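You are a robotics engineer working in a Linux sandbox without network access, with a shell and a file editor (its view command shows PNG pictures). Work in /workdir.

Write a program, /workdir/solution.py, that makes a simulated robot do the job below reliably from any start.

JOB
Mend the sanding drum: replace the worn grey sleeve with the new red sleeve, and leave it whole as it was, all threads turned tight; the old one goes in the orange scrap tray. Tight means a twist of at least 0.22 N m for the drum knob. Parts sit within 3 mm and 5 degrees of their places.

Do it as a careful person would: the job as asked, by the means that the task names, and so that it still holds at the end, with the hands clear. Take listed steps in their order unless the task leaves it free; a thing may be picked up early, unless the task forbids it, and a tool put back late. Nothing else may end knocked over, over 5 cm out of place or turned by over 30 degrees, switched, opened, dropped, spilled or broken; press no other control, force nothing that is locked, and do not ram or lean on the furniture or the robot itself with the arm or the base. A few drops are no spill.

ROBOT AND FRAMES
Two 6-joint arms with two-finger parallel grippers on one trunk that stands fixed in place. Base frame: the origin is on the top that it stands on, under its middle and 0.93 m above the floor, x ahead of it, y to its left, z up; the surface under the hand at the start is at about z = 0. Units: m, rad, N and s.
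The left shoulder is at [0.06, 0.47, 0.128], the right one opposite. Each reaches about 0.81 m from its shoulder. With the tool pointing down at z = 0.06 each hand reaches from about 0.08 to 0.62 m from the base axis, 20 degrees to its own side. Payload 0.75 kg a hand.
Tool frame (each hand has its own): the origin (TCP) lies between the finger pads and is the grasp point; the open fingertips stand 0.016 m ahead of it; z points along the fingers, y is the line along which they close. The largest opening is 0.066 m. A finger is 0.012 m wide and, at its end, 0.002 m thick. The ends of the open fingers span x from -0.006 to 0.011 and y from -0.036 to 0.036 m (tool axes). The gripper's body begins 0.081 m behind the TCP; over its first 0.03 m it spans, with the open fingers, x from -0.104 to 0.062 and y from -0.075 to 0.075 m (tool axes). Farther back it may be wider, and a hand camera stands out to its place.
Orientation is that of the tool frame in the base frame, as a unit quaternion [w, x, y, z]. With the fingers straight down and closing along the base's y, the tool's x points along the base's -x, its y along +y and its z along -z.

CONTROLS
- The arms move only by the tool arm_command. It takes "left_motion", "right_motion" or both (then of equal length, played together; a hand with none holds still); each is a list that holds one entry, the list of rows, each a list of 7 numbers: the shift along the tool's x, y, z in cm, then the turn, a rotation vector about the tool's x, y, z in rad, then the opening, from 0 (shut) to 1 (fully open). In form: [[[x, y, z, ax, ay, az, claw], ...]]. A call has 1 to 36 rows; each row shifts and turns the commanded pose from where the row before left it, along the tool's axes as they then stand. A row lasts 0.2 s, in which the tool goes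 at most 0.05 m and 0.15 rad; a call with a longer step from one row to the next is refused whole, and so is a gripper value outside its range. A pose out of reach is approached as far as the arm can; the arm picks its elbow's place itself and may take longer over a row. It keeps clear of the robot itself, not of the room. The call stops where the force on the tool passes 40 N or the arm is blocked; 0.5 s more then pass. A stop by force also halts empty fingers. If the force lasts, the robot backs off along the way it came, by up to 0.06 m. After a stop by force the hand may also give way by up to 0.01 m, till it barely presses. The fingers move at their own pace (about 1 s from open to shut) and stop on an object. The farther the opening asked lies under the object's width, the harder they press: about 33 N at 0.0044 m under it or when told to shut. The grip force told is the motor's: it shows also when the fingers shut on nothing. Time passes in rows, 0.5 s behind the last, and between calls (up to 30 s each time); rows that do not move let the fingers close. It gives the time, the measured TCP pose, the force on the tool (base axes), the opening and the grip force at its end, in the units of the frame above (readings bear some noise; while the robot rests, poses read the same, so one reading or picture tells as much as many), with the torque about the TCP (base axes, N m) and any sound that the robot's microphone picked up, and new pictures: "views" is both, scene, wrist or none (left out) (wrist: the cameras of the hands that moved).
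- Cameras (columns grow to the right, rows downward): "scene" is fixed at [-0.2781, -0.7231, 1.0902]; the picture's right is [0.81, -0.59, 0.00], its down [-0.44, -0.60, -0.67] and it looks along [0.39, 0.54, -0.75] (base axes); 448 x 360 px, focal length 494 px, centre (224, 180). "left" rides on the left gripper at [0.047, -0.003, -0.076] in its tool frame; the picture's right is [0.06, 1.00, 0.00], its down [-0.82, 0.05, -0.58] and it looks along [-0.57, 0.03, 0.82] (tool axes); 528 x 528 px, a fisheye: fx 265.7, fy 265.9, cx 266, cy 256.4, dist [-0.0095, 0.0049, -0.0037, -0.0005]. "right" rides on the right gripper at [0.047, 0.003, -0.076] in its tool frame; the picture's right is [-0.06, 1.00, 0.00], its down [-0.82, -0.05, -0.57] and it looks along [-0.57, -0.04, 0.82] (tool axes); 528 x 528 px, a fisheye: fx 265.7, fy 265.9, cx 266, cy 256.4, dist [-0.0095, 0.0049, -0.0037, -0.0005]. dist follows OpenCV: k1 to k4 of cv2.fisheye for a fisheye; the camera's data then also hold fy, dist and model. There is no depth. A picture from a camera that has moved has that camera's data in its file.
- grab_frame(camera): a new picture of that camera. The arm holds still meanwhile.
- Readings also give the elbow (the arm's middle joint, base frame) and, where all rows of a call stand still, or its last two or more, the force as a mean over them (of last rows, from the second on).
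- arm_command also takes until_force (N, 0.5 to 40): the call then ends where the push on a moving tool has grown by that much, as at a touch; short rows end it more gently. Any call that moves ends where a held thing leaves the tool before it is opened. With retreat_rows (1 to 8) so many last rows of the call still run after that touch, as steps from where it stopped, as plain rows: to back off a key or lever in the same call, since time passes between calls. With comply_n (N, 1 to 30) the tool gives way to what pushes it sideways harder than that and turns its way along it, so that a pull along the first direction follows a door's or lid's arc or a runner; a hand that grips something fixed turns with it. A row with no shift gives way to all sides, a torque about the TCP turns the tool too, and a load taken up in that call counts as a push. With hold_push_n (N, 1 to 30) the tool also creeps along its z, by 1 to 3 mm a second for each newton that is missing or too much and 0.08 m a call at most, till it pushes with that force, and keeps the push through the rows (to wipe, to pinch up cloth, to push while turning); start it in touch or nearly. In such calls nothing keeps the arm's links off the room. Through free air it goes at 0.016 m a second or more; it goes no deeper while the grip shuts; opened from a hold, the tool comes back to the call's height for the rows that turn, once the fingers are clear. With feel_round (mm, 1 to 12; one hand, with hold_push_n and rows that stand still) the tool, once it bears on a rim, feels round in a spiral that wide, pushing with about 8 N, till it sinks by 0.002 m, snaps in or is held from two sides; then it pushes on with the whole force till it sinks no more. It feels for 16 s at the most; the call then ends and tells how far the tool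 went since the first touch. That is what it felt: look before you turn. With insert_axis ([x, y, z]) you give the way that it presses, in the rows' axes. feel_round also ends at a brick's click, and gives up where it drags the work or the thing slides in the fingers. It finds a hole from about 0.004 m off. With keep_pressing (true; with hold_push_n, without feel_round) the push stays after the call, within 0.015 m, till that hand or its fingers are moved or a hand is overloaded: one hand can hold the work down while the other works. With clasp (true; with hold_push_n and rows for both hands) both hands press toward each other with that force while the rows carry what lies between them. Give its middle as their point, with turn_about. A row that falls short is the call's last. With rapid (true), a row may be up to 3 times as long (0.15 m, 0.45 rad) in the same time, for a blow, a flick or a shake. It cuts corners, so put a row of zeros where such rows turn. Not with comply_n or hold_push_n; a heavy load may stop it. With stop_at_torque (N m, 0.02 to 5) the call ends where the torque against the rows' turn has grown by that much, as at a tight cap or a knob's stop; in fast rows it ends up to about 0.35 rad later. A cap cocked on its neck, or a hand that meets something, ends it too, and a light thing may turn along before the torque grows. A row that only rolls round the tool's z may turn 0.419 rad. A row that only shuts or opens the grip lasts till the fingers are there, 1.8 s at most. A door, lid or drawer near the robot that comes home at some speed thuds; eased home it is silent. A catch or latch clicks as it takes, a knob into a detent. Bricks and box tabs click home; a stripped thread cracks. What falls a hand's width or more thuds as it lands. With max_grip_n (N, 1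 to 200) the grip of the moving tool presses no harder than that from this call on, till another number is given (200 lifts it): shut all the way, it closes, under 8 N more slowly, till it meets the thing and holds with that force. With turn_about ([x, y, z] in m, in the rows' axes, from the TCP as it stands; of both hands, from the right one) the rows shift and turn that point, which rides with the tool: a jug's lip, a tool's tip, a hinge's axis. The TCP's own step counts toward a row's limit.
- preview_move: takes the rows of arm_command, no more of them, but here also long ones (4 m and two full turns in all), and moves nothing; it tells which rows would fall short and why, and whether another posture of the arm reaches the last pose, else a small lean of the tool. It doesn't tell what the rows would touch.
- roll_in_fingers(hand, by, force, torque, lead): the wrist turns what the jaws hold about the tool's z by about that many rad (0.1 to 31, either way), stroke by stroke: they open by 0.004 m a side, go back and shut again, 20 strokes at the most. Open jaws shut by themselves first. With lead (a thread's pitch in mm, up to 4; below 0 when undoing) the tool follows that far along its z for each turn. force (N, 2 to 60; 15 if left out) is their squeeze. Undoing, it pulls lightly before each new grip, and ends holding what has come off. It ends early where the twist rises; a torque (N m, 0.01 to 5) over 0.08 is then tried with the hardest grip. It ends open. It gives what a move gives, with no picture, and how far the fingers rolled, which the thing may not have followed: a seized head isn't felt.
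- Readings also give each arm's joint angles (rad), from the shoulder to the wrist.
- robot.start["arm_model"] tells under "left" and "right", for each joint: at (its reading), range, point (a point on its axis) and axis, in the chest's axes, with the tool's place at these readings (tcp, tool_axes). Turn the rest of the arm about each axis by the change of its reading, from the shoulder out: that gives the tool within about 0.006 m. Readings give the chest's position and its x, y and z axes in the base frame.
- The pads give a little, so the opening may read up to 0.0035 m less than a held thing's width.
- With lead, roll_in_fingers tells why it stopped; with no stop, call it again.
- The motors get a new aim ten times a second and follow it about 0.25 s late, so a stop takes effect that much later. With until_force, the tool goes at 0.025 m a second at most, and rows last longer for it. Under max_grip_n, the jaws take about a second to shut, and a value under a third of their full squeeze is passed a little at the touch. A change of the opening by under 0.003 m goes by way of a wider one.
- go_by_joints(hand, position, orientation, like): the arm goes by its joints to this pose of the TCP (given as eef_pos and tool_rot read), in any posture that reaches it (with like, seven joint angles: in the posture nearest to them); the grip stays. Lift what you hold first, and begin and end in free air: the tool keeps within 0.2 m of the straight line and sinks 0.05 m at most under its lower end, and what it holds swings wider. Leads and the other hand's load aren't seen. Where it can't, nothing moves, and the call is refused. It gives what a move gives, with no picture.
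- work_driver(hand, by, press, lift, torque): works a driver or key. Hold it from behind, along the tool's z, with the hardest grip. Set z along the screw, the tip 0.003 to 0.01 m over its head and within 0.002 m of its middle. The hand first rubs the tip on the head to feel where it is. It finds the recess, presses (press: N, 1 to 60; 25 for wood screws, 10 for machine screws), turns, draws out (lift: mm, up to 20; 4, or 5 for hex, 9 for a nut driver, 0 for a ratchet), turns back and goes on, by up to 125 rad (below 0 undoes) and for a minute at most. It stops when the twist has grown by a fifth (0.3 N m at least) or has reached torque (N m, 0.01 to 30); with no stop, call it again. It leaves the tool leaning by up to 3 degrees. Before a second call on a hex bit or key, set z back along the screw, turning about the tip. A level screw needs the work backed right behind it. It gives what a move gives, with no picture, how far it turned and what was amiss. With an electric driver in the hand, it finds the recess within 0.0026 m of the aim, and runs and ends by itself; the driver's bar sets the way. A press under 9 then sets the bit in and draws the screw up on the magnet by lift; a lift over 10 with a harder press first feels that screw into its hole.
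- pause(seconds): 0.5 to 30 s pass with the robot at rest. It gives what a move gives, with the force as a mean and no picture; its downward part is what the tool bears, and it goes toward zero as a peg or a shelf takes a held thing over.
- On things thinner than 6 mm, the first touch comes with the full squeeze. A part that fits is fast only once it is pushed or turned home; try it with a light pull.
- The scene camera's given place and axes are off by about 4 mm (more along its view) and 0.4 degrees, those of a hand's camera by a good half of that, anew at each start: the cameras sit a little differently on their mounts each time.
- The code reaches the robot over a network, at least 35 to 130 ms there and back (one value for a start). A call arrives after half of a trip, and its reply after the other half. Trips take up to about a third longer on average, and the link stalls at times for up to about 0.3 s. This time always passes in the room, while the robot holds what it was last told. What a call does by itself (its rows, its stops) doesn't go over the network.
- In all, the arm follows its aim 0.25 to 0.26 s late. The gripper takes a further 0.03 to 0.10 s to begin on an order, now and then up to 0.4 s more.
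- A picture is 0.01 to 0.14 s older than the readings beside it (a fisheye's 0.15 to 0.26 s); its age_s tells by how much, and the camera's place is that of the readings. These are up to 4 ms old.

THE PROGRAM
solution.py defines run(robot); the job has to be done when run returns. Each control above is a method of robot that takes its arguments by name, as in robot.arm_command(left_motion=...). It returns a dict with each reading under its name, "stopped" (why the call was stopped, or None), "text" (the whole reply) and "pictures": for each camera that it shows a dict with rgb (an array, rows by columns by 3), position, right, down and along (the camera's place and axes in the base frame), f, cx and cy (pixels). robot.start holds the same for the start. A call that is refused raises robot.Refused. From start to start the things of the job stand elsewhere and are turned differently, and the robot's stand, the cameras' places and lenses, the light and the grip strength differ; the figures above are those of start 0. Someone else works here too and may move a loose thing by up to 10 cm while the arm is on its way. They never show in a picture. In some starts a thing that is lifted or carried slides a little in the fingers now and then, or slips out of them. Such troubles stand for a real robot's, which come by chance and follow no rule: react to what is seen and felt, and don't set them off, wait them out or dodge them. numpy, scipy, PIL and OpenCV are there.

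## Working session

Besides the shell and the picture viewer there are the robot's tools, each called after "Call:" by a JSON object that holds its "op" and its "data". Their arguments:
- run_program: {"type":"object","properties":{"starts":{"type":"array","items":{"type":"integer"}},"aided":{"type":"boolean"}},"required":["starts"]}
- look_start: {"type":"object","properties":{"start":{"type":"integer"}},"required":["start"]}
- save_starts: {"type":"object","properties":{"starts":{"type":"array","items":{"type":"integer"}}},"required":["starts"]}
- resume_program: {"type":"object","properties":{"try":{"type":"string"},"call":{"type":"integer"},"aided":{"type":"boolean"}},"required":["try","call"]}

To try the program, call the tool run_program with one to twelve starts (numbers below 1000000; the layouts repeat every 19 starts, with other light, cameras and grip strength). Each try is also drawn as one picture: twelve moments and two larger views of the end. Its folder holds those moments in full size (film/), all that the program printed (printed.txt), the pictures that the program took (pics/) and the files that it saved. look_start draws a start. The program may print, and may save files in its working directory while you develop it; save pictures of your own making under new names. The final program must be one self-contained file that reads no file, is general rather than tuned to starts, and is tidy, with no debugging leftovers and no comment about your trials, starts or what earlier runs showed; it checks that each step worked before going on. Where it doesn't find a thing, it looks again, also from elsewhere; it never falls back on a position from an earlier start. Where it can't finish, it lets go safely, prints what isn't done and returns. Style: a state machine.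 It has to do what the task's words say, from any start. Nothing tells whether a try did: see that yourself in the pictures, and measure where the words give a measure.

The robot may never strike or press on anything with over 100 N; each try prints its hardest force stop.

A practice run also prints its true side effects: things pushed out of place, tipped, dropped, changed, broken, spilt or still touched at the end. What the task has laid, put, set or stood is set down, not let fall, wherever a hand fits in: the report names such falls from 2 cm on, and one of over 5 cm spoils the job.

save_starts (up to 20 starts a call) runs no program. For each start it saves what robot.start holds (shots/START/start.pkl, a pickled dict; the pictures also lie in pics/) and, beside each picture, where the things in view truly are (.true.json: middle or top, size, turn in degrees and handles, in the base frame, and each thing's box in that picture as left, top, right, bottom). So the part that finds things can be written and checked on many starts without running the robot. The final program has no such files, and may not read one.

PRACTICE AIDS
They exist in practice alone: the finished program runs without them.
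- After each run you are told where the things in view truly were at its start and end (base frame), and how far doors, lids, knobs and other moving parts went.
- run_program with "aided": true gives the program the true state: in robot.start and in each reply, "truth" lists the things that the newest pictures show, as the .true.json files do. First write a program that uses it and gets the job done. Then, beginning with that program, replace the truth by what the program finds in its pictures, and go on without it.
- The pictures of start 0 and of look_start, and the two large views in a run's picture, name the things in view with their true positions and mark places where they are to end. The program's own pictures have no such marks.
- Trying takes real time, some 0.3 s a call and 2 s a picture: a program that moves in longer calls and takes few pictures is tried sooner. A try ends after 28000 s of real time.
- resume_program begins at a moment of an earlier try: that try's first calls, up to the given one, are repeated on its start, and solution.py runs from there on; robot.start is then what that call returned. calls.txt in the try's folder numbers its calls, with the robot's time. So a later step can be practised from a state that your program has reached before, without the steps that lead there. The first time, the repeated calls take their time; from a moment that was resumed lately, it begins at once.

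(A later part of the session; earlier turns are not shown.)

View /workdir/dev/z.png

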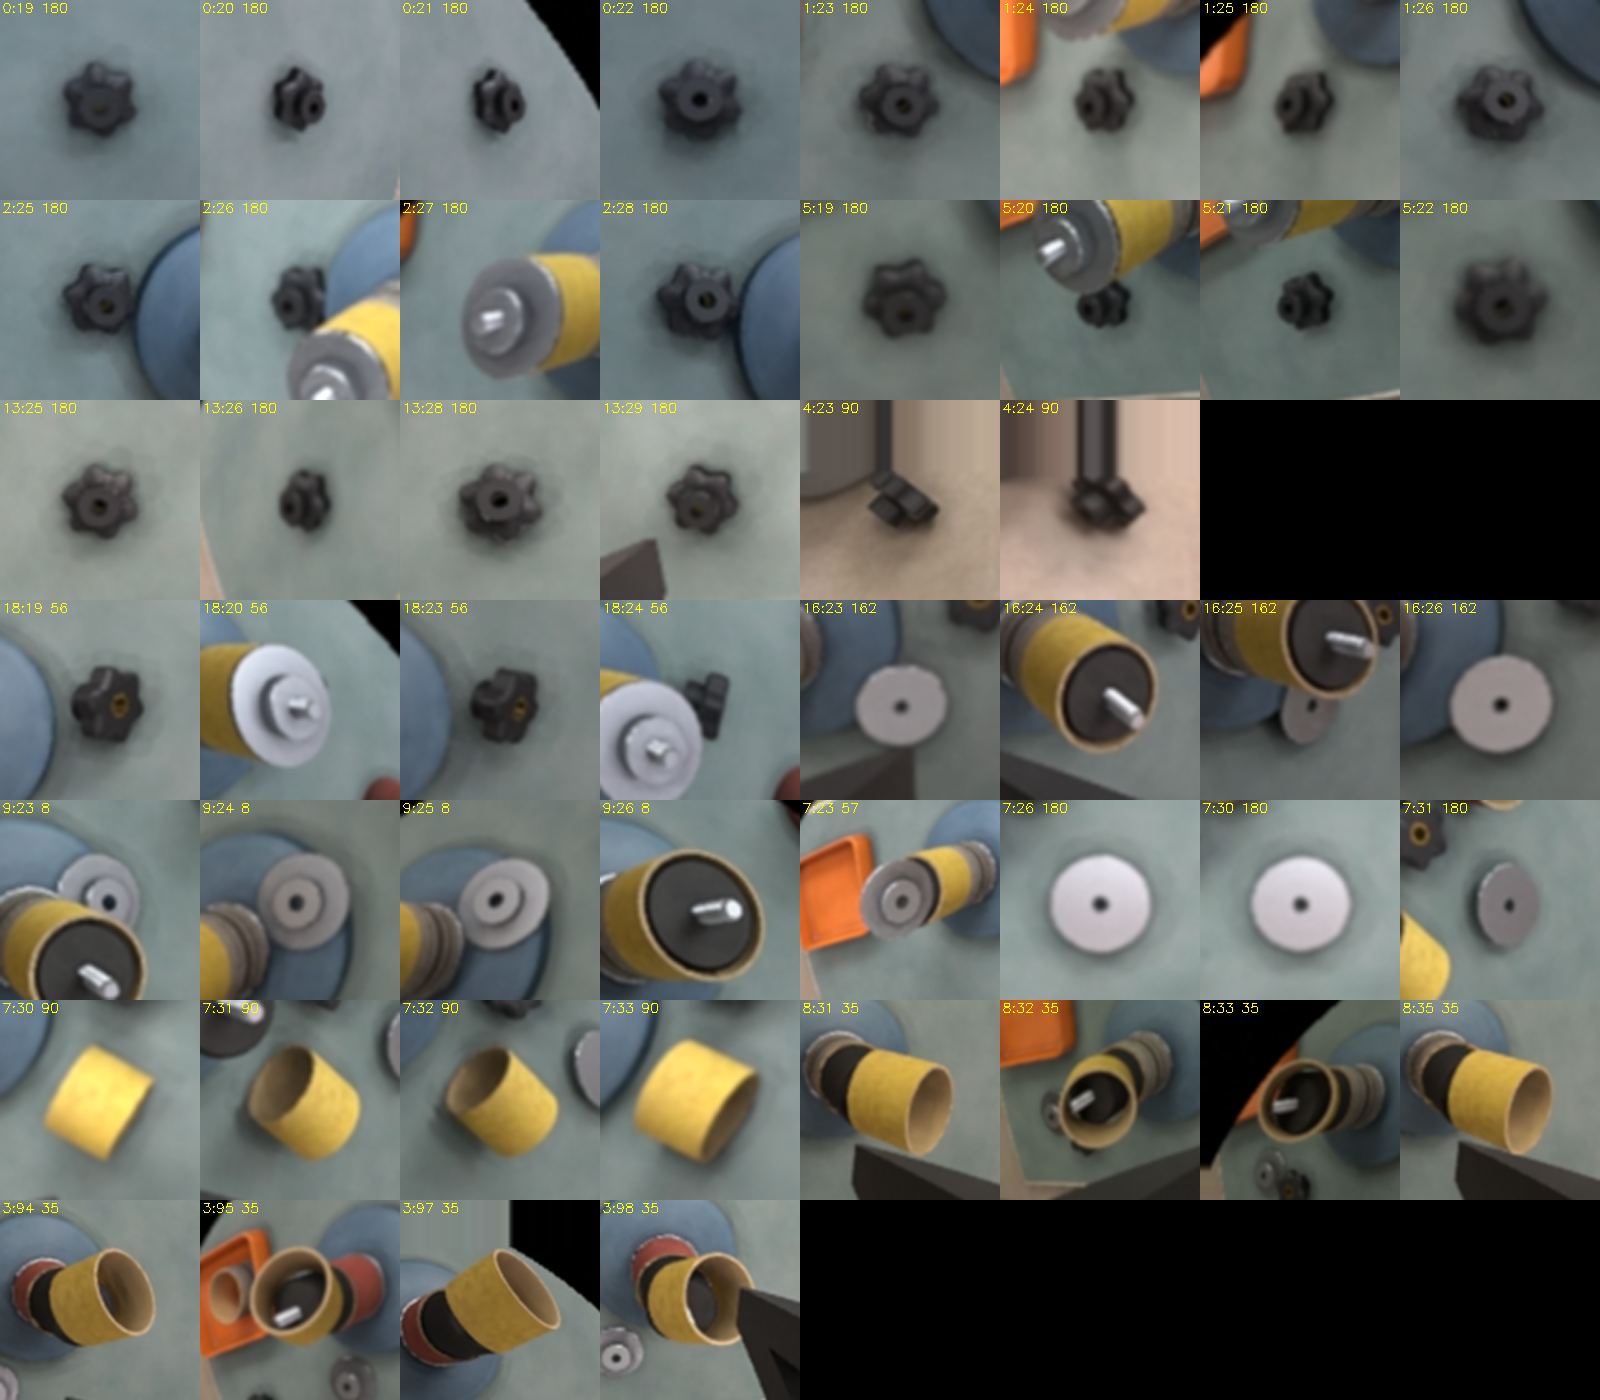

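```bash
cd /workdir; ls; wc -l src/*.py; cat mk.sh; cat src/5_job.py
```

```text
dev
mk.sh
pics
runs
shots
solution.py
src
start0
   89 src/0_head.py
  222 src/1_view.py
  269 src/2_shape.py
  217 src/3_arm.py
   99 src/4_plan.py
  643 src/5_job.py
 1539 total
#!/bin/bash
cd /workdir; cat src/[0-9]*.py > solution.py; [ "$1" = dev ] && cat dev/hook.py >> solution.py; python -c "import ast;ast.parse(open('solution.py').read())"; wc -l solution.py


# ---------------------------------------------------------------- the job

HOME = np.array([0.33, 0.45, 0.23])     # of the left hand; the right one's is opposite
FIRST_LOOKS = ((0.26, 0.16), (0.34, 0.13))
FURTHER_LOOKS = ((0.2, 0.3), (0.42, 0.3))

SPANNER = 0.0362                        # opening that drives the knob's flats without dragging the stand
STROKE_START = 2.43                     # last joint's angle that leaves room for five sixths of a turn
LOOSE_RISE = 0.0061                     # the knob stands this far over its seat in the thread's first turn
SNUG_RISE = 0.0012                      # and this far when a stroke may bring it onto the washer
TWIST_ENOUGH, TWIST_AMPLE = 0.38, 0.58  # as read, with the wrist's friction; more would turn the stand
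MOST_TROUBLES = 20


def headroom(p):
    """How high the hand may go here: things hang from the wall over the sides of the bench."""
    return 0.29 if abs(p[1]) < 0.26 else 0.24


class Job:
    """The state machine. A state is a method that does one step, checks it and returns the next state."""

    def __init__(self, robot):
        self.robot = robot
        self.arms = [Arm(robot, side) for side in ('left', 'right')]
        self.arm = self.arms[0]         # the arm at work
        self.board = None
        self.things = {}                # pose of the stand, the tray and each part that is off the stand
        self.missed = {}                # where a thing was not seen while a part was being handled
        self.stack = self.wanted = None  # parts on the stand from below: now, and at the end
        self.part = self.leg = None     # what is being carried, and how
        self.grip = self.taken = None   # its pose in the tool frame while the fingers hold it: now, and at first
        self.put_R = None               # how the tool is turned to put it down
        self.tight = False
        self.strokes = self.steps = self.troubles = 0
        self.failures = Trouble, robot.Refused, ValueError

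    def run(self):
        state = self.find_board
        while state:
            try:
                state = state()
            except self.failures as trouble:
                print(f'Trouble in {state.__name__}: {trouble}')
                self.troubles += 1
                state = self.recover if self.troubles <= MOST_TROUBLES else self.give_up

    # ------------------------------------------------------------ moving about

    def travel(self, arm, p, R):
        """To a height that is clear above and below, across, and on to the pose."""
        top = min(headroom(arm.p), headroom(p))
        poses = [(at_height(q, np.clip(q[2], TRAVEL_Z, top)), S) for q, S in ((arm.p, arm.R), (p, R))
                 if not TRAVEL_Z - 0.01 < q[2] < top + 0.01]
        arm.move(*poses, (p, R), step=0.012 if self.grip and arm is self.arm else 0.03)

    def go_home(self, arm):
        home = HOME * [1, arm.sign, 1]
        if np.linalg.norm(arm.p - home) > 0.03:
            self.travel(arm, home, down(0))

    def go_home_all(self):
        for arm in sorted(self.arms, key=lambda arm: arm is not self.arm):
            self.go_home(arm)

    def use(self, arm):
        """Put this arm to work, and the other out of its way."""
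        self.go_home(self.arms[arm is self.arms[0]])
        self.arm = arm

    def pose_to_put(self, p, R):
        """The tool's pose near R that sets the held part upright on the point p."""
        local_p, local_R = self.grip
        axis = R @ local_R[:, 2]
        R = rot(unit(np.cross(axis, UP)) * np.arccos(np.clip(axis[2], -1, 1))) @ R
        return self.arm.reaching(p, R, local_p)

    def let_go(self):
        self.arm.jaws(HOLDS[self.part].opening)
        self.grip = None

    # ------------------------------------------------------------ seeing

    def look(self):
        return self.arm.look(self.board)

    def shape(self, name):
        if name == 'grey' and self.scrapped():
            return SCRAP
        if name != 'stand' or self.stack is None:
            return SHAPES[name]
        return drum([part for part in self.stack if not (self.grip and part == self.part == 'knob')])

    def expect(self, view, name, front=()):
        """The thing at its last known pose, with what may hide it."""
        if name != 'stand' and 'stand' in self.things:
            front = [*front, self.expect(view, 'stand')]
        return Sighting(view, self.shape(name), *self.things.get(name, (np.zeros(3), np.eye(3))), front)

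    def in_tray(self, p):
        tray_p, tray_R = self.things.get('tray', (UP * np.nan, np.eye(3)))
        return bool(np.all(np.abs((p - tray_p) @ tray_R)[:2] < [0.04, 0.03]))

    def ground(self, p):
        """The point under p on the board or on the table."""
        return at_height(p, MAT_Z * (self.board.margin(p) > 0))

    def note(self, name, p, R):
        floor = self.things['tray'][0][2] + TRAY_FLOOR if name != 'tray' and self.in_tray(p) else self.ground(p)[2]
        self.things[name] = at_height(p, floor), rot(UP * np.arctan2(R[1, 0], R[0, 0]))

    def search(self, view, name, front, beyond):
        """The thing anywhere on the board, or so far beyond it, where no other thing is; or None."""
        behind = self.expect(view, name, front).behind
        taken = [(p, 0.07 if key == 'stand' else 0.035) for key, (p, _) in self.things.items()
                 if key != name and 'tray' not in (key, name)]
        spots = np.array([self.ground(p) for p in self.board.spots(0.035, -beyond)])
        fits = []
        if name == 'grey' and 'tray' in self.things:
            floor = self.things['tray'][0] + grid([-0.017, 0.017], [-0.017, 0.017], [TRAY_FLOOR])
            fits = [fit for fit in find(view, SCRAP, floor, behind) if self.in_tray(fit.p)]
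        for fit in fits or find(view, SHAPES[name], spots, behind):
            if all(apart(fit.p, p) > room for p, room in taken):
                self.note(name, fit.p, fit.R)
                return fit
        return None

    def track(self, view, name, front=(), heights=(0.0,)):
        """The thing at about its last place, which is noted anew; if it is gone it is forgotten."""
        expected = self.expect(view, name, front)
        fit = expected.search_level(0.006, heights, turn=0.12)
        if not fit.sure(1.15) or apart(fit.p, expected.p) > 0.005:
            fit = max(fit, expected.search_level(0.016, heights, turn=0.5), key=Sighting.score)
        unmoved = fit.agree > 0.68 and fit.match()[0] > 0.05 and apart(fit.p, expected.p) < 0.005
        if not (unmoved or fit.sure()):
            del self.things[name]
            return None
        self.note(name, fit.p, fit.R)
        return fit

    def sight(self, view, name, front=(), heights=(0.0,)):
        fit = self.track(view, name, front, heights)
        if fit is None:
            raise Trouble(f'the {name} is not where it was')
        return fit

    def look_round(self, view, near, front=()):
        """See that the things around a point are in their places, but for one just missed and found there."""
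        for name, (p, R) in list(self.things.items()):
            in_sight = apart(p, near) < 0.2 and self.expect(view, name, front).exposed() > 0.7
            if in_sight and not self.track(view, name, front):
                before, self.missed[name, self.part] = self.missed.get((name, self.part)), p
                if before is None or apart(before, p) > 0.01:
                    raise Trouble(f'the {name} is not where it was')
                self.things[name] = p, R

    def knob_on(self, stand):
        """The knob on the stand, and how far it stands over its seat; None if it is not there."""
        guess = Sighting(stand.view, SHAPES['knob'], stand.on_axis(SEATS[3] + 0.004))
        fit = guess.search(grid(span(0.001, 0.0005), span(0.001, 0.0005), span(0.006, 0.0015)),
                           np.outer(span(0.5, 0.1), UP), [0.0005, 0.0005, 0.004, 0.01, 0.01, 0.1])
        return (fit, fit.p[2] - self.things['stand'][0][2] - SEATS[3]) if fit.sure() else (None, None)

    def sight_part(self, view):
        """Where the part to be taken stands, on the board or on the stand, and how it is turned."""
        if self.part not in self.stack:
            fit = self.sight(view, self.part)
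            return at_height(fit.p, self.things[self.part][0][2]), fit.R
        stand = self.sight(view, 'stand')
        seat = at_height(stand.on_axis(SEATS[self.stack.index(self.part)]), self.place_of(self.part)[0][2])
        if self.part != 'knob':
            return seat, np.eye(3)
        knob, rise = self.knob_on(stand)
        if knob is None:
            raise Trouble('the knob is not on the stand')
        return seat + UP * rise, knob.R

    def see_held(self, view):
        """The part in the fingers; its pose in the tool frame is noted."""
        arm, shape = self.arm, SHAPES[self.part]
        if abs(arm.opening - HOLDS[self.part].width) > 0.007:
            raise Trouble(f'the {self.part} has left the fingers')
        core = [Sighting(view, BARE_STAND, self.things['stand'][0])] if 'stand' in self.things else []
        guess = Sighting(view, shape, arm.p + arm.R @ self.grip[0], arm.R @ self.grip[1], core)
        sight_axes = arm.R @ rot([0, -0.46, 0])
        sigma = [0.004, 0.001, 0.004, 0.02, 0.15, 0.1 if shape.period else 1e-4]
        fit = Sighting(view, shape, guess.p, guess.R, core).refine(sigma, arm.R)
        for far, enough in ((1, 0.9), (2.5, 0.62)):
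            if fit.agree < enough:
                shifts = grid(span(0.007 * far, 0.0006), span(0.0006, 0.0006), span(0.008 * far, 0.002))
                turns = np.outer(span(0.24 * far, 0.06), arm.R[:, 1])
                other = guess.search(shifts @ sight_axes.T, turns, sigma, arm.R)
                fit = other if other.agree > fit.agree + 0.04 else fit
        if fit.agree < 0.62:
            raise Trouble(f'the {self.part} does not sit right in the fingers')
        self.grip = (fit.p - arm.p) @ arm.R, arm.R.T @ fit.R
        return fit

    def held_over_stand(self, heights=(0.0,)):
        """The stand, and where the held part's underside is from the middle of the stand's foot."""
        view = self.look()
        held = self.see_held(view)
        stand = self.sight(view, 'stand', [held], heights)
        height = held.p[2] - stand.p[2]
        return stand, held.p - stand.on_axis(height) + UP * height

    # ------------------------------------------------------------ states: finding things

    def find_board(self):
        """Look from above with both hands, and fix the board where the two arms agree it is."""
        shots = []
        for arm in self.arms:
            arm.calibrate(self.robot.start['pictures'][arm.side])
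        for looks in (FIRST_LOOKS, FURTHER_LOOKS):
            for arm in self.arms:
                self.use(arm)
                arm.jaws(arm.WIDEST)
                for x, y in looks:
                    self.travel(arm, np.array([x, y * arm.sign, headroom((x, y))]), down(0))
                    picture = arm.snap()
                    arm.calibrate(picture)
                    shots.append((arm, picture, arm.read_p, arm.read_R, arm.opening))

            def locate_all(board):
                views = [arm.view_from(*shot) for arm, *shot in shots]
                return np.array([board.locate(view, 0.07) for view in views]), views, board

            boards = [board for arm, *shot in shots for board in Board.search(arm.view_from(*shot))[:2]]
            counts, views, board = max(map(locate_all, boards), key=lambda found: found[0].sum())
            good = np.flatnonzero(counts > 140)
            if {shots[k][0] for k in good} == set(self.arms):
                break
        else:
            raise Trouble('the kit board is not in sight')
        seen = np.array([complex(*shots[k][0].tool_in(views[k])[0][:2]) for k in good])
        read = np.array([complex(*shots[k][2][:2]) for k in good])
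        turn = np.angle(np.vdot(seen - seen.mean(), read - read.mean()))
        centre = read.mean() + (complex(*board.p[:2]) - seen.mean()) * np.exp(1j * turn)
        counts, views, self.board = locate_all(Board(centre.real, centre.imag, board.yaw + turn))
        for k in good[np.argsort(counts[good])]:
            shots[k][0].adopt(views[k], *shots[k][2:4])
        return self.survey

    def overviews(self):
        """Views from several places above the board, by each hand in turn or by the one that holds a part."""
        for x, y in ((-0.01, 0.15), (0.09, 0.17), (-0.08, 0.1), (0.02, 0.3), (0.0, 0.02)):
            for arm in [self.arm] if self.grip else sorted(self.arms, key=lambda arm: arm is not self.arm):
                self.use(arm)
                p = max(self.board.p[0] + x, 0.19), self.board.p[1] + y * arm.sign
                self.travel(arm, at_height(p, headroom(p)), down(0, self.leg.lean if self.grip else 0))
                view = self.look()
                yield view, [self.see_held(view)] if self.grip else []

    def read_stack(self, stand):
        """The parts on the stand, from below."""
        view, stack = stand.view, []
        for seat in SEATS[:2]:
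            colour = Sighting(view, SHAPES['grey'], stand.on_axis(seat)).looks('black', *SLEEVES)
            if colour == 'black':
                return stack
            stack.append(colour)
        stand = Sighting(view, drum(stack), self.things['stand'][0]).search_level(0.003)
        if self.knob_on(stand)[0]:
            return stack + ['washer', 'knob']
        top = Sighting(view, SHAPES['washer'], stand.on_axis(SEATS[2])).looks('black', 'steel')
        return stack + ['washer'] * (top == 'steel')

    def survey(self):
        """Find the stand, what is on it, the tray and all loose parts."""
        stack_read = bool(self.grip)
        for count, (view, front) in enumerate(chain(self.overviews(), self.overviews())):
            beyond = 0.01 if count < 2 else 0.1
            if not stack_read:
                stand = self.search(view, 'stand', front, beyond)
                if not (stand and 0.11 < apart(stand.p, view.t) < 0.25 and stand.exposed() > 0.9):
                    continue
                stack = self.read_stack(stand)
                if self.wanted is None and sorted(stack) != ['grey', 'knob', 'washer', 'yellow']:
                    continue
                self.stack, stack_read = stack, True
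                self.wanted = self.wanted or [name.replace('grey', 'red') for name in stack]
            loose = [name for name in SHAPES if name not in self.stack + [self.part] * bool(self.grip)]
            self.things = {name: self.things[name] for name in loose if name in self.things}
< truncated lines 304-330 >
...if not self.grip:
            if not in_order:
                self.part = self.stack[-1]
            elif not self.scrapped():
                self.part = 'grey'
            elif level < len(self.wanted):
                self.part = self.wanted[level]
            elif self.tight:
                return self.inspect
            else:
                self.part = 'knob'
        name = self.part
        if name == 'grey':
            goal = self.things['tray'][0], 'tray'
        else:
            goal = self.things['stand'][0] + UP * SEATS[self.wanted.index(name)], 'stand'
        direct = name == 'grey' or (in_order and self.scrapped() and self.wanted.index(name) in (level, level - 1))
        planner = Planner(self.arms, self.board, self.things, name)
        if self.grip:
            self.leg = planner.route(goal, goal, direct, (self.arm, self.leg.lean))
            return self.deliver
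        self.leg = planner.route(self.place_of(name), goal, direct)
        self.use(self.leg.arm)
        self.strokes = 0
        if name == 'knob' and name in self.stack:
            return self.screw if in_order else self.unscrew
        return self.fetch

    def come_over(self, R):
        """Bring the open hand high over the part, and see that all is still where it was."""
        self.arm.jaws(HOLDS[self.part].opening)
        place = self.place_of(self.part)[0]
        self.travel(self.arm, at_height(grasp_point(self.part, place, R), TRAVEL_Z), R)
        self.look_round(self.look(), place)

    def close_in(self, R):
        """Lower the open fingers to just over the part, look again, and go down round it."""
        arm, name = self.arm, self.part
        place = self.place_of(name)[0]
        over = UP * (SHAPES[name].height - HOLDS[name].height + 0.013 + 0.008 * (name == 'knob' and name in self.stack))
        arm.move((grasp_point(name, place, R) + over, R))
        p, turned = self.sight_part(self.look())
        if name == 'knob':
            R = self.square_to(turned, R)
        goal = grasp_point(name, p, R)
        arm.settle(goal + over - UP * 0.002, R, within=0.002, tries=3)
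        arm.move((goal, R), step=0.006)
        arm.settle(goal, R, within=0.001)
        if abs(arm.p[2] - goal[2]) > 0.004:
            raise Trouble(f'the fingers do not get down round the {name}')
        return p, turned

    @staticmethod
    def square_to(knob_R, R):
        """The tool's turn near R at which the fingers meet two flats of the knob."""
        return rot(UP * wrap(np.arctan2(knob_R[1, 0], knob_R[0, 0]) - yaw_of(R), np.pi / 3)) @ R

    def take_hold(self, p, turned):
        """Shut the fingers on the part that stands at p."""
        arm = self.arm
        arm.jaws(0)
        if abs(arm.opening - HOLDS[self.part].width) > 0.004:
            raise Trouble(f'the fingers have missed the {self.part}')
        local_p = (p - arm.p) @ arm.R
        local_R = arm.R.T @ turned
        self.grip = self.taken = local_p - [0, (local_p + local_R @ SHAPES[self.part].middle)[1], 0], local_R

    def has_slid(self):
        (p, R), (p0, R0) = self.grip, self.taken
        return np.linalg.norm(p - p0) > 0.005 or tilt_of(R0.T @ R) > 0.08

    def fetch(self):
        R = down(self.leg.yaw_from, self.leg.lean)
        self.come_over(R)
        self.take_hold(*self.close_in(R))
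        return self.lift

    def lift(self):
        """Raise the part straight up, off the stand or the board, and see that it has come along."""
        arm, name = self.arm, self.part
        if name in self.stack:
            clear = self.things['stand'][0][2] + entry_of(name) + 0.003
            self.stack, self.tight = self.stack[:-1], False
        else:
            clear = self.things.pop(name)[0][2] + 0.008
        p, R = arm.p, arm.R
        for _ in range(3):
            arm.move((at_height(p, clear + 0.01 - (R @ self.grip[0])[2]), R), step=0.005)
            if self.see_held(self.look()).p[2] > clear:
                return self.deliver
        raise Trouble(f'the {name} does not come up')

    def target(self):
        to = self.leg.to
        return self.things[to][0] + UP * TRAY_FLOOR * (to == 'tray') if isinstance(to, str) else to

    def deliver(self):
        """Carry the part to high over its place, and see that the place is as it was."""
        place = self.target()
        p, R = self.pose_to_put(place, down(self.leg.yaw_to, self.leg.lean))
        if self.part == 'knob' and self.bound_for('stand'):
            p, R = self.pose_to_put(place, down(self.arm.bearing(place) + STROKE_START))
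        self.travel(self.arm, at_height(p, TRAVEL_Z), R)
        view = self.look()
        self.look_round(view, place, [self.see_held(view)])
        self.put_R = R
        return self.fit if self.bound_for('stand') else self.set_down

    def bound_for(self, name):
        return isinstance(self.leg.to, str) and self.leg.to == name

    def lower_and_release(self, place):
        arm = self.arm
        arm.settle(*self.pose_to_put(place + UP * 0.008, self.put_R), within=0.004, tries=2)
        p, R = self.pose_to_put(place, self.put_R)
        for beyond in (0.001, 0.004):
            if arm.p[2] > p[2] + 0.003:
                arm.move((at_height(arm.p, p[2] - beyond), R), step=0.003, touching=True)
        self.note(self.part, arm.p + arm.R @ self.grip[0], arm.R @ self.grip[1])
        self.let_go()
        arm.move((arm.p + UP * 0.06, arm.R), step=0.012)

    def set_down(self):
        """Stand the part on the board or in the tray, and see that it stands there."""
        place = self.target()
        self.arm.move(self.pose_to_put(place + UP * 0.015, self.put_R), step=0.012)
        self.see_held(self.look())
        self.lower_and_release(place)
        self.sight(self.look(), self.part)
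        return self.plan

    def fit(self):
        """Line the part up with the stand's axis and slide it down to its seat."""
        arm, name = self.arm, self.part
        entry = entry_of(name)
        within = 0.0013 if name in SLEEVES else 0.0007
        hover = self.pose_to_put(self.things['stand'][0] + UP * (entry + 0.005), self.put_R)
        for _ in range(5):
            arm.move((hover[0] + UP * 0.002, hover[1]), step=0.008)
            for _ in range(4):
                arm.settle(*hover, within=within)
                stand, offset = self.held_over_stand()
                hover = self.pose_to_put(stand.on_axis(entry + 0.003), self.put_R)
                upright = tilt_of(arm.R @ self.grip[1]) < 0.04 or arm.spare(*hover) < 0.002
                if np.hypot(*offset[:2]) < 1.3 * within and offset[2] < entry + 0.006 and upright:
                    break
            arm.move((at_height(arm.p, hover[0][2] - 0.0105), hover[1]), step=0.002, touching=True)
            stand, offset = self.held_over_stand()
            if offset[2] < entry - (0.002 if name == 'knob' else 0.0035):
                break
        else:
            raise Trouble(f'the {name} does not go onto the stand')
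        if name == 'knob':
            self.stack = self.stack + [name]
            self.strokes = 0
            return self.screw
        seat, beyond = SEATS[len(self.stack)], 0.001
        for allowed in (0.003, 0.0045, 0.006):
            arm.move(self.pose_to_put(stand.on_axis(seat - beyond), self.put_R), step=0.004, touching=True)
            stand, offset = self.held_over_stand()
            if offset[2] < seat + allowed:
                break
            beyond = min(beyond + offset[2] - seat, 0.008)
        else:
            raise Trouble(f'the {name} does not go down to its seat')
        self.stack = self.stack + [name]
        self.let_go()
        arm.move((at_height(arm.p, TRAVEL_Z), arm.R), step=0.012)
        self.sight(self.look(), 'stand')
        return self.plan

    # ------------------------------------------------------------ states: the knob

    def centre_on_knob(self, within):
        """Look, and set the open fingers square round the knob; returns its pose."""
        arm = self.arm
        p, turned = self.sight_part(self.look())
        R = down(yaw_of(arm.R))
        R = self.square_to(turned, R) if within < 0.001 else R
        arm.settle(grasp_point('knob', p, R), R, within)
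        return p, turned

    def reach_knob(self, way):
        """Set the open fingers round the knob, wound back to turn it that way; returns its pose and rise."""
        arm = self.arm
        self.strokes += 1
        if self.strokes > 24:
            raise Trouble('the knob turns without end')
        seat = self.place_of('knob')[0]
        if apart(arm.p, seat) > 0.015 or arm.p[2] > seat[2] + 0.045:
            self.come_over(down(0))
            arm.roll(arm.q[5] - way * STROKE_START)
            p, turned = self.close_in(down(yaw_of(arm.R)))
        else:
            self.let_go()
            self.centre_on_knob(0.003)
            arm.roll(arm.q[5] - way * STROKE_START)
            p, turned = self.centre_on_knob(0.0008)
        return p, turned, p[2] - seat[2]

    def bear_down(self, p, turned):
        """Hold the knob firmly and lean on it a little, so that the thread takes and the stand stays put."""
        self.take_hold(p, turned)
        self.arm.move((self.arm.p - UP * 0.0025, self.arm.R), step=0.002, touching=True)

    def holds_square(self):
        """Whether the held knob's axis is that of the wrist."""
        p, R = self.grip
        return np.hypot(*p[:2]) < 0.002 and np.hypot(*R[:2, 2]) < 0.045

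    def unscrew(self):
        """One stroke that undoes the knob; at the thread's end with a firm hold and a try to lift it."""
        arm = self.arm
        p, turned, rise = self.reach_knob(-1)
        last = rise > LOOSE_RISE - 0.0015 * (self.strokes > 8)
        if last or rise < SNUG_RISE and self.strokes > 3:
            self.take_hold(p, turned)
        else:
            arm.jaws(SPANNER)
        if arm.roll(arm.q[5] - arm.ROLL_LIMIT, step=0.3, stop_at_torque=0.7) or not last:
            return self.unscrew
        low = arm.p, arm.R
        arm.move((arm.p + UP * 0.008, arm.R), step=0.002, touching=True)
        if self.held_over_stand(heights=(0, 0.004, 0.008))[1][2] > SEATS[3] + 0.0105:
            return self.lift
        arm.move(low, step=0.002, touching=True)
        return self.unscrew

    def screw(self):
        """One stroke that runs the knob down, with a firm hold at the thread's start and near the seat."""
        arm, rise = self.arm, LOOSE_RISE
        if not (self.grip and self.holds_square() and arm.q[5] > 0):
            p, turned, rise = self.reach_knob(1)
            if rise > 0.004 and self.strokes > 8:
                self.strokes = 0
                return self.unscrew
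            if SNUG_RISE < rise < LOOSE_RISE:
                arm.jaws(SPANNER)
            else:
                self.bear_down(p, turned)
        stopped = arm.roll(arm.q[5] + arm.ROLL_LIMIT, step=0.3, stop_at_torque=0.22)
        if rise >= LOOSE_RISE:
            offset = self.held_over_stand()[1]
            if offset[2] > STUD_TOP - 0.0015 or np.hypot(*offset[:2]) > 0.003:
                self.stack = self.stack[:-1]
                raise Trouble('the knob has come off the stud')
        return self.tighten if stopped or arm.torque > 0.2 else self.screw

    def tighten(self):
        """Turn the seated knob on in small steps till the twist is well over what is asked."""
        arm = self.arm
        p, turned, rise = self.reach_knob(1)
        if rise > SNUG_RISE:
            return self.screw
        self.bear_down(p, turned)
        width, loaded, slipping = arm.opening, 0, False
        while arm.q[5] > 0.3 - arm.ROLL_LIMIT and not self.tight and not slipping:
            stopped = arm.roll(0.25 if arm.torque < 0.15 else 0.1, step=0.06)
            loaded += arm.torque > TWIST_ENOUGH
            slipping = stopped or arm.opening > width + 0.002
            self.tight = arm.torque > TWIST_AMPLE or loaded >= (1 if slipping else 4)
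        self.let_go()
        return self.plan if self.tight else self.tighten

    # ------------------------------------------------------------ states: the end

    def inspect(self):
        """See that the drum is whole with its knob down, and that the worn sleeve is in the tray."""
        arm = self.arm
        arm.move((at_height(arm.p, TRAVEL_Z), arm.R), step=0.012)
        knob, rise = self.knob_on(self.sight(self.look(), 'stand'))
        if knob is None or rise > 0.0025:
            self.tight = False
            raise Trouble('the knob is not down on its seat')
        for view, _ in self.overviews():
            if min(self.expect(view, name).exposed() for name in ('tray', 'grey')) > 0.8:
                self.sight(view, 'tray')
                self.sight(view, 'grey')
                break
        return self.finish if self.scrapped() else self.plan

    def finish(self):
        self.go_home_all()
        print('Done: the drum has its new sleeve, the knob is tight and the worn sleeve is in the tray.')

    def get_clear(self):
        """Let go of all but a part that is being carried, and go straight up."""
        arm = self.arm
        if self.part and (not self.grip or self.part in self.stack or arm.opening < 0.01):
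            self.let_go()
        arm.move((at_height(arm.p, TRAVEL_Z), arm.R), step=0.008)

    def put_aside(self):
        """Set down on a free spot whatever the hand holds."""
        if self.grip:
            here = self.ground(self.arm.p), None
            planner = Planner(self.arms, self.board, self.things, self.part)
            leg = planner.route(here, here, False, (self.arm, self.leg.lean))
            p, self.put_R = self.pose_to_put(leg.to + UP * 0.03, down(leg.yaw_to, leg.lean))
            self.travel(self.arm, p, self.put_R)
            self.lower_and_release(leg.to)

    def recover(self):
        """Get clear, put down a part that sits badly in the fingers, and take stock anew."""
        if self.board is None:
            return self.find_board
        self.get_clear()
        if self.grip:
            try:
                self.see_held(self.look())
                if not self.has_slid():
                    return self.survey
            except Trouble:
                self.get_clear()
            self.put_aside()
        return self.survey

    def give_up(self):
        """Put down what is held, get the hands clear and tell what is left to do."""
        for step in (self.get_clear, self.put_aside, self.go_home_all):
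            try:
                step()
            except self.failures as trouble:
                print(f'Trouble in {step.__name__}: {trouble}')
        stack = self.stack or []
        left = [f'put the {name} on the drum' for name in self.wanted or ['red'] if name not in stack]
        left += ['tighten the knob'] * (not self.tight) + ['put the grey in the tray'] * (not self.scrapped())
        print('Not done:', '; '.join(left) or 'the last check')


def run(robot):
    Job(robot).run()
```

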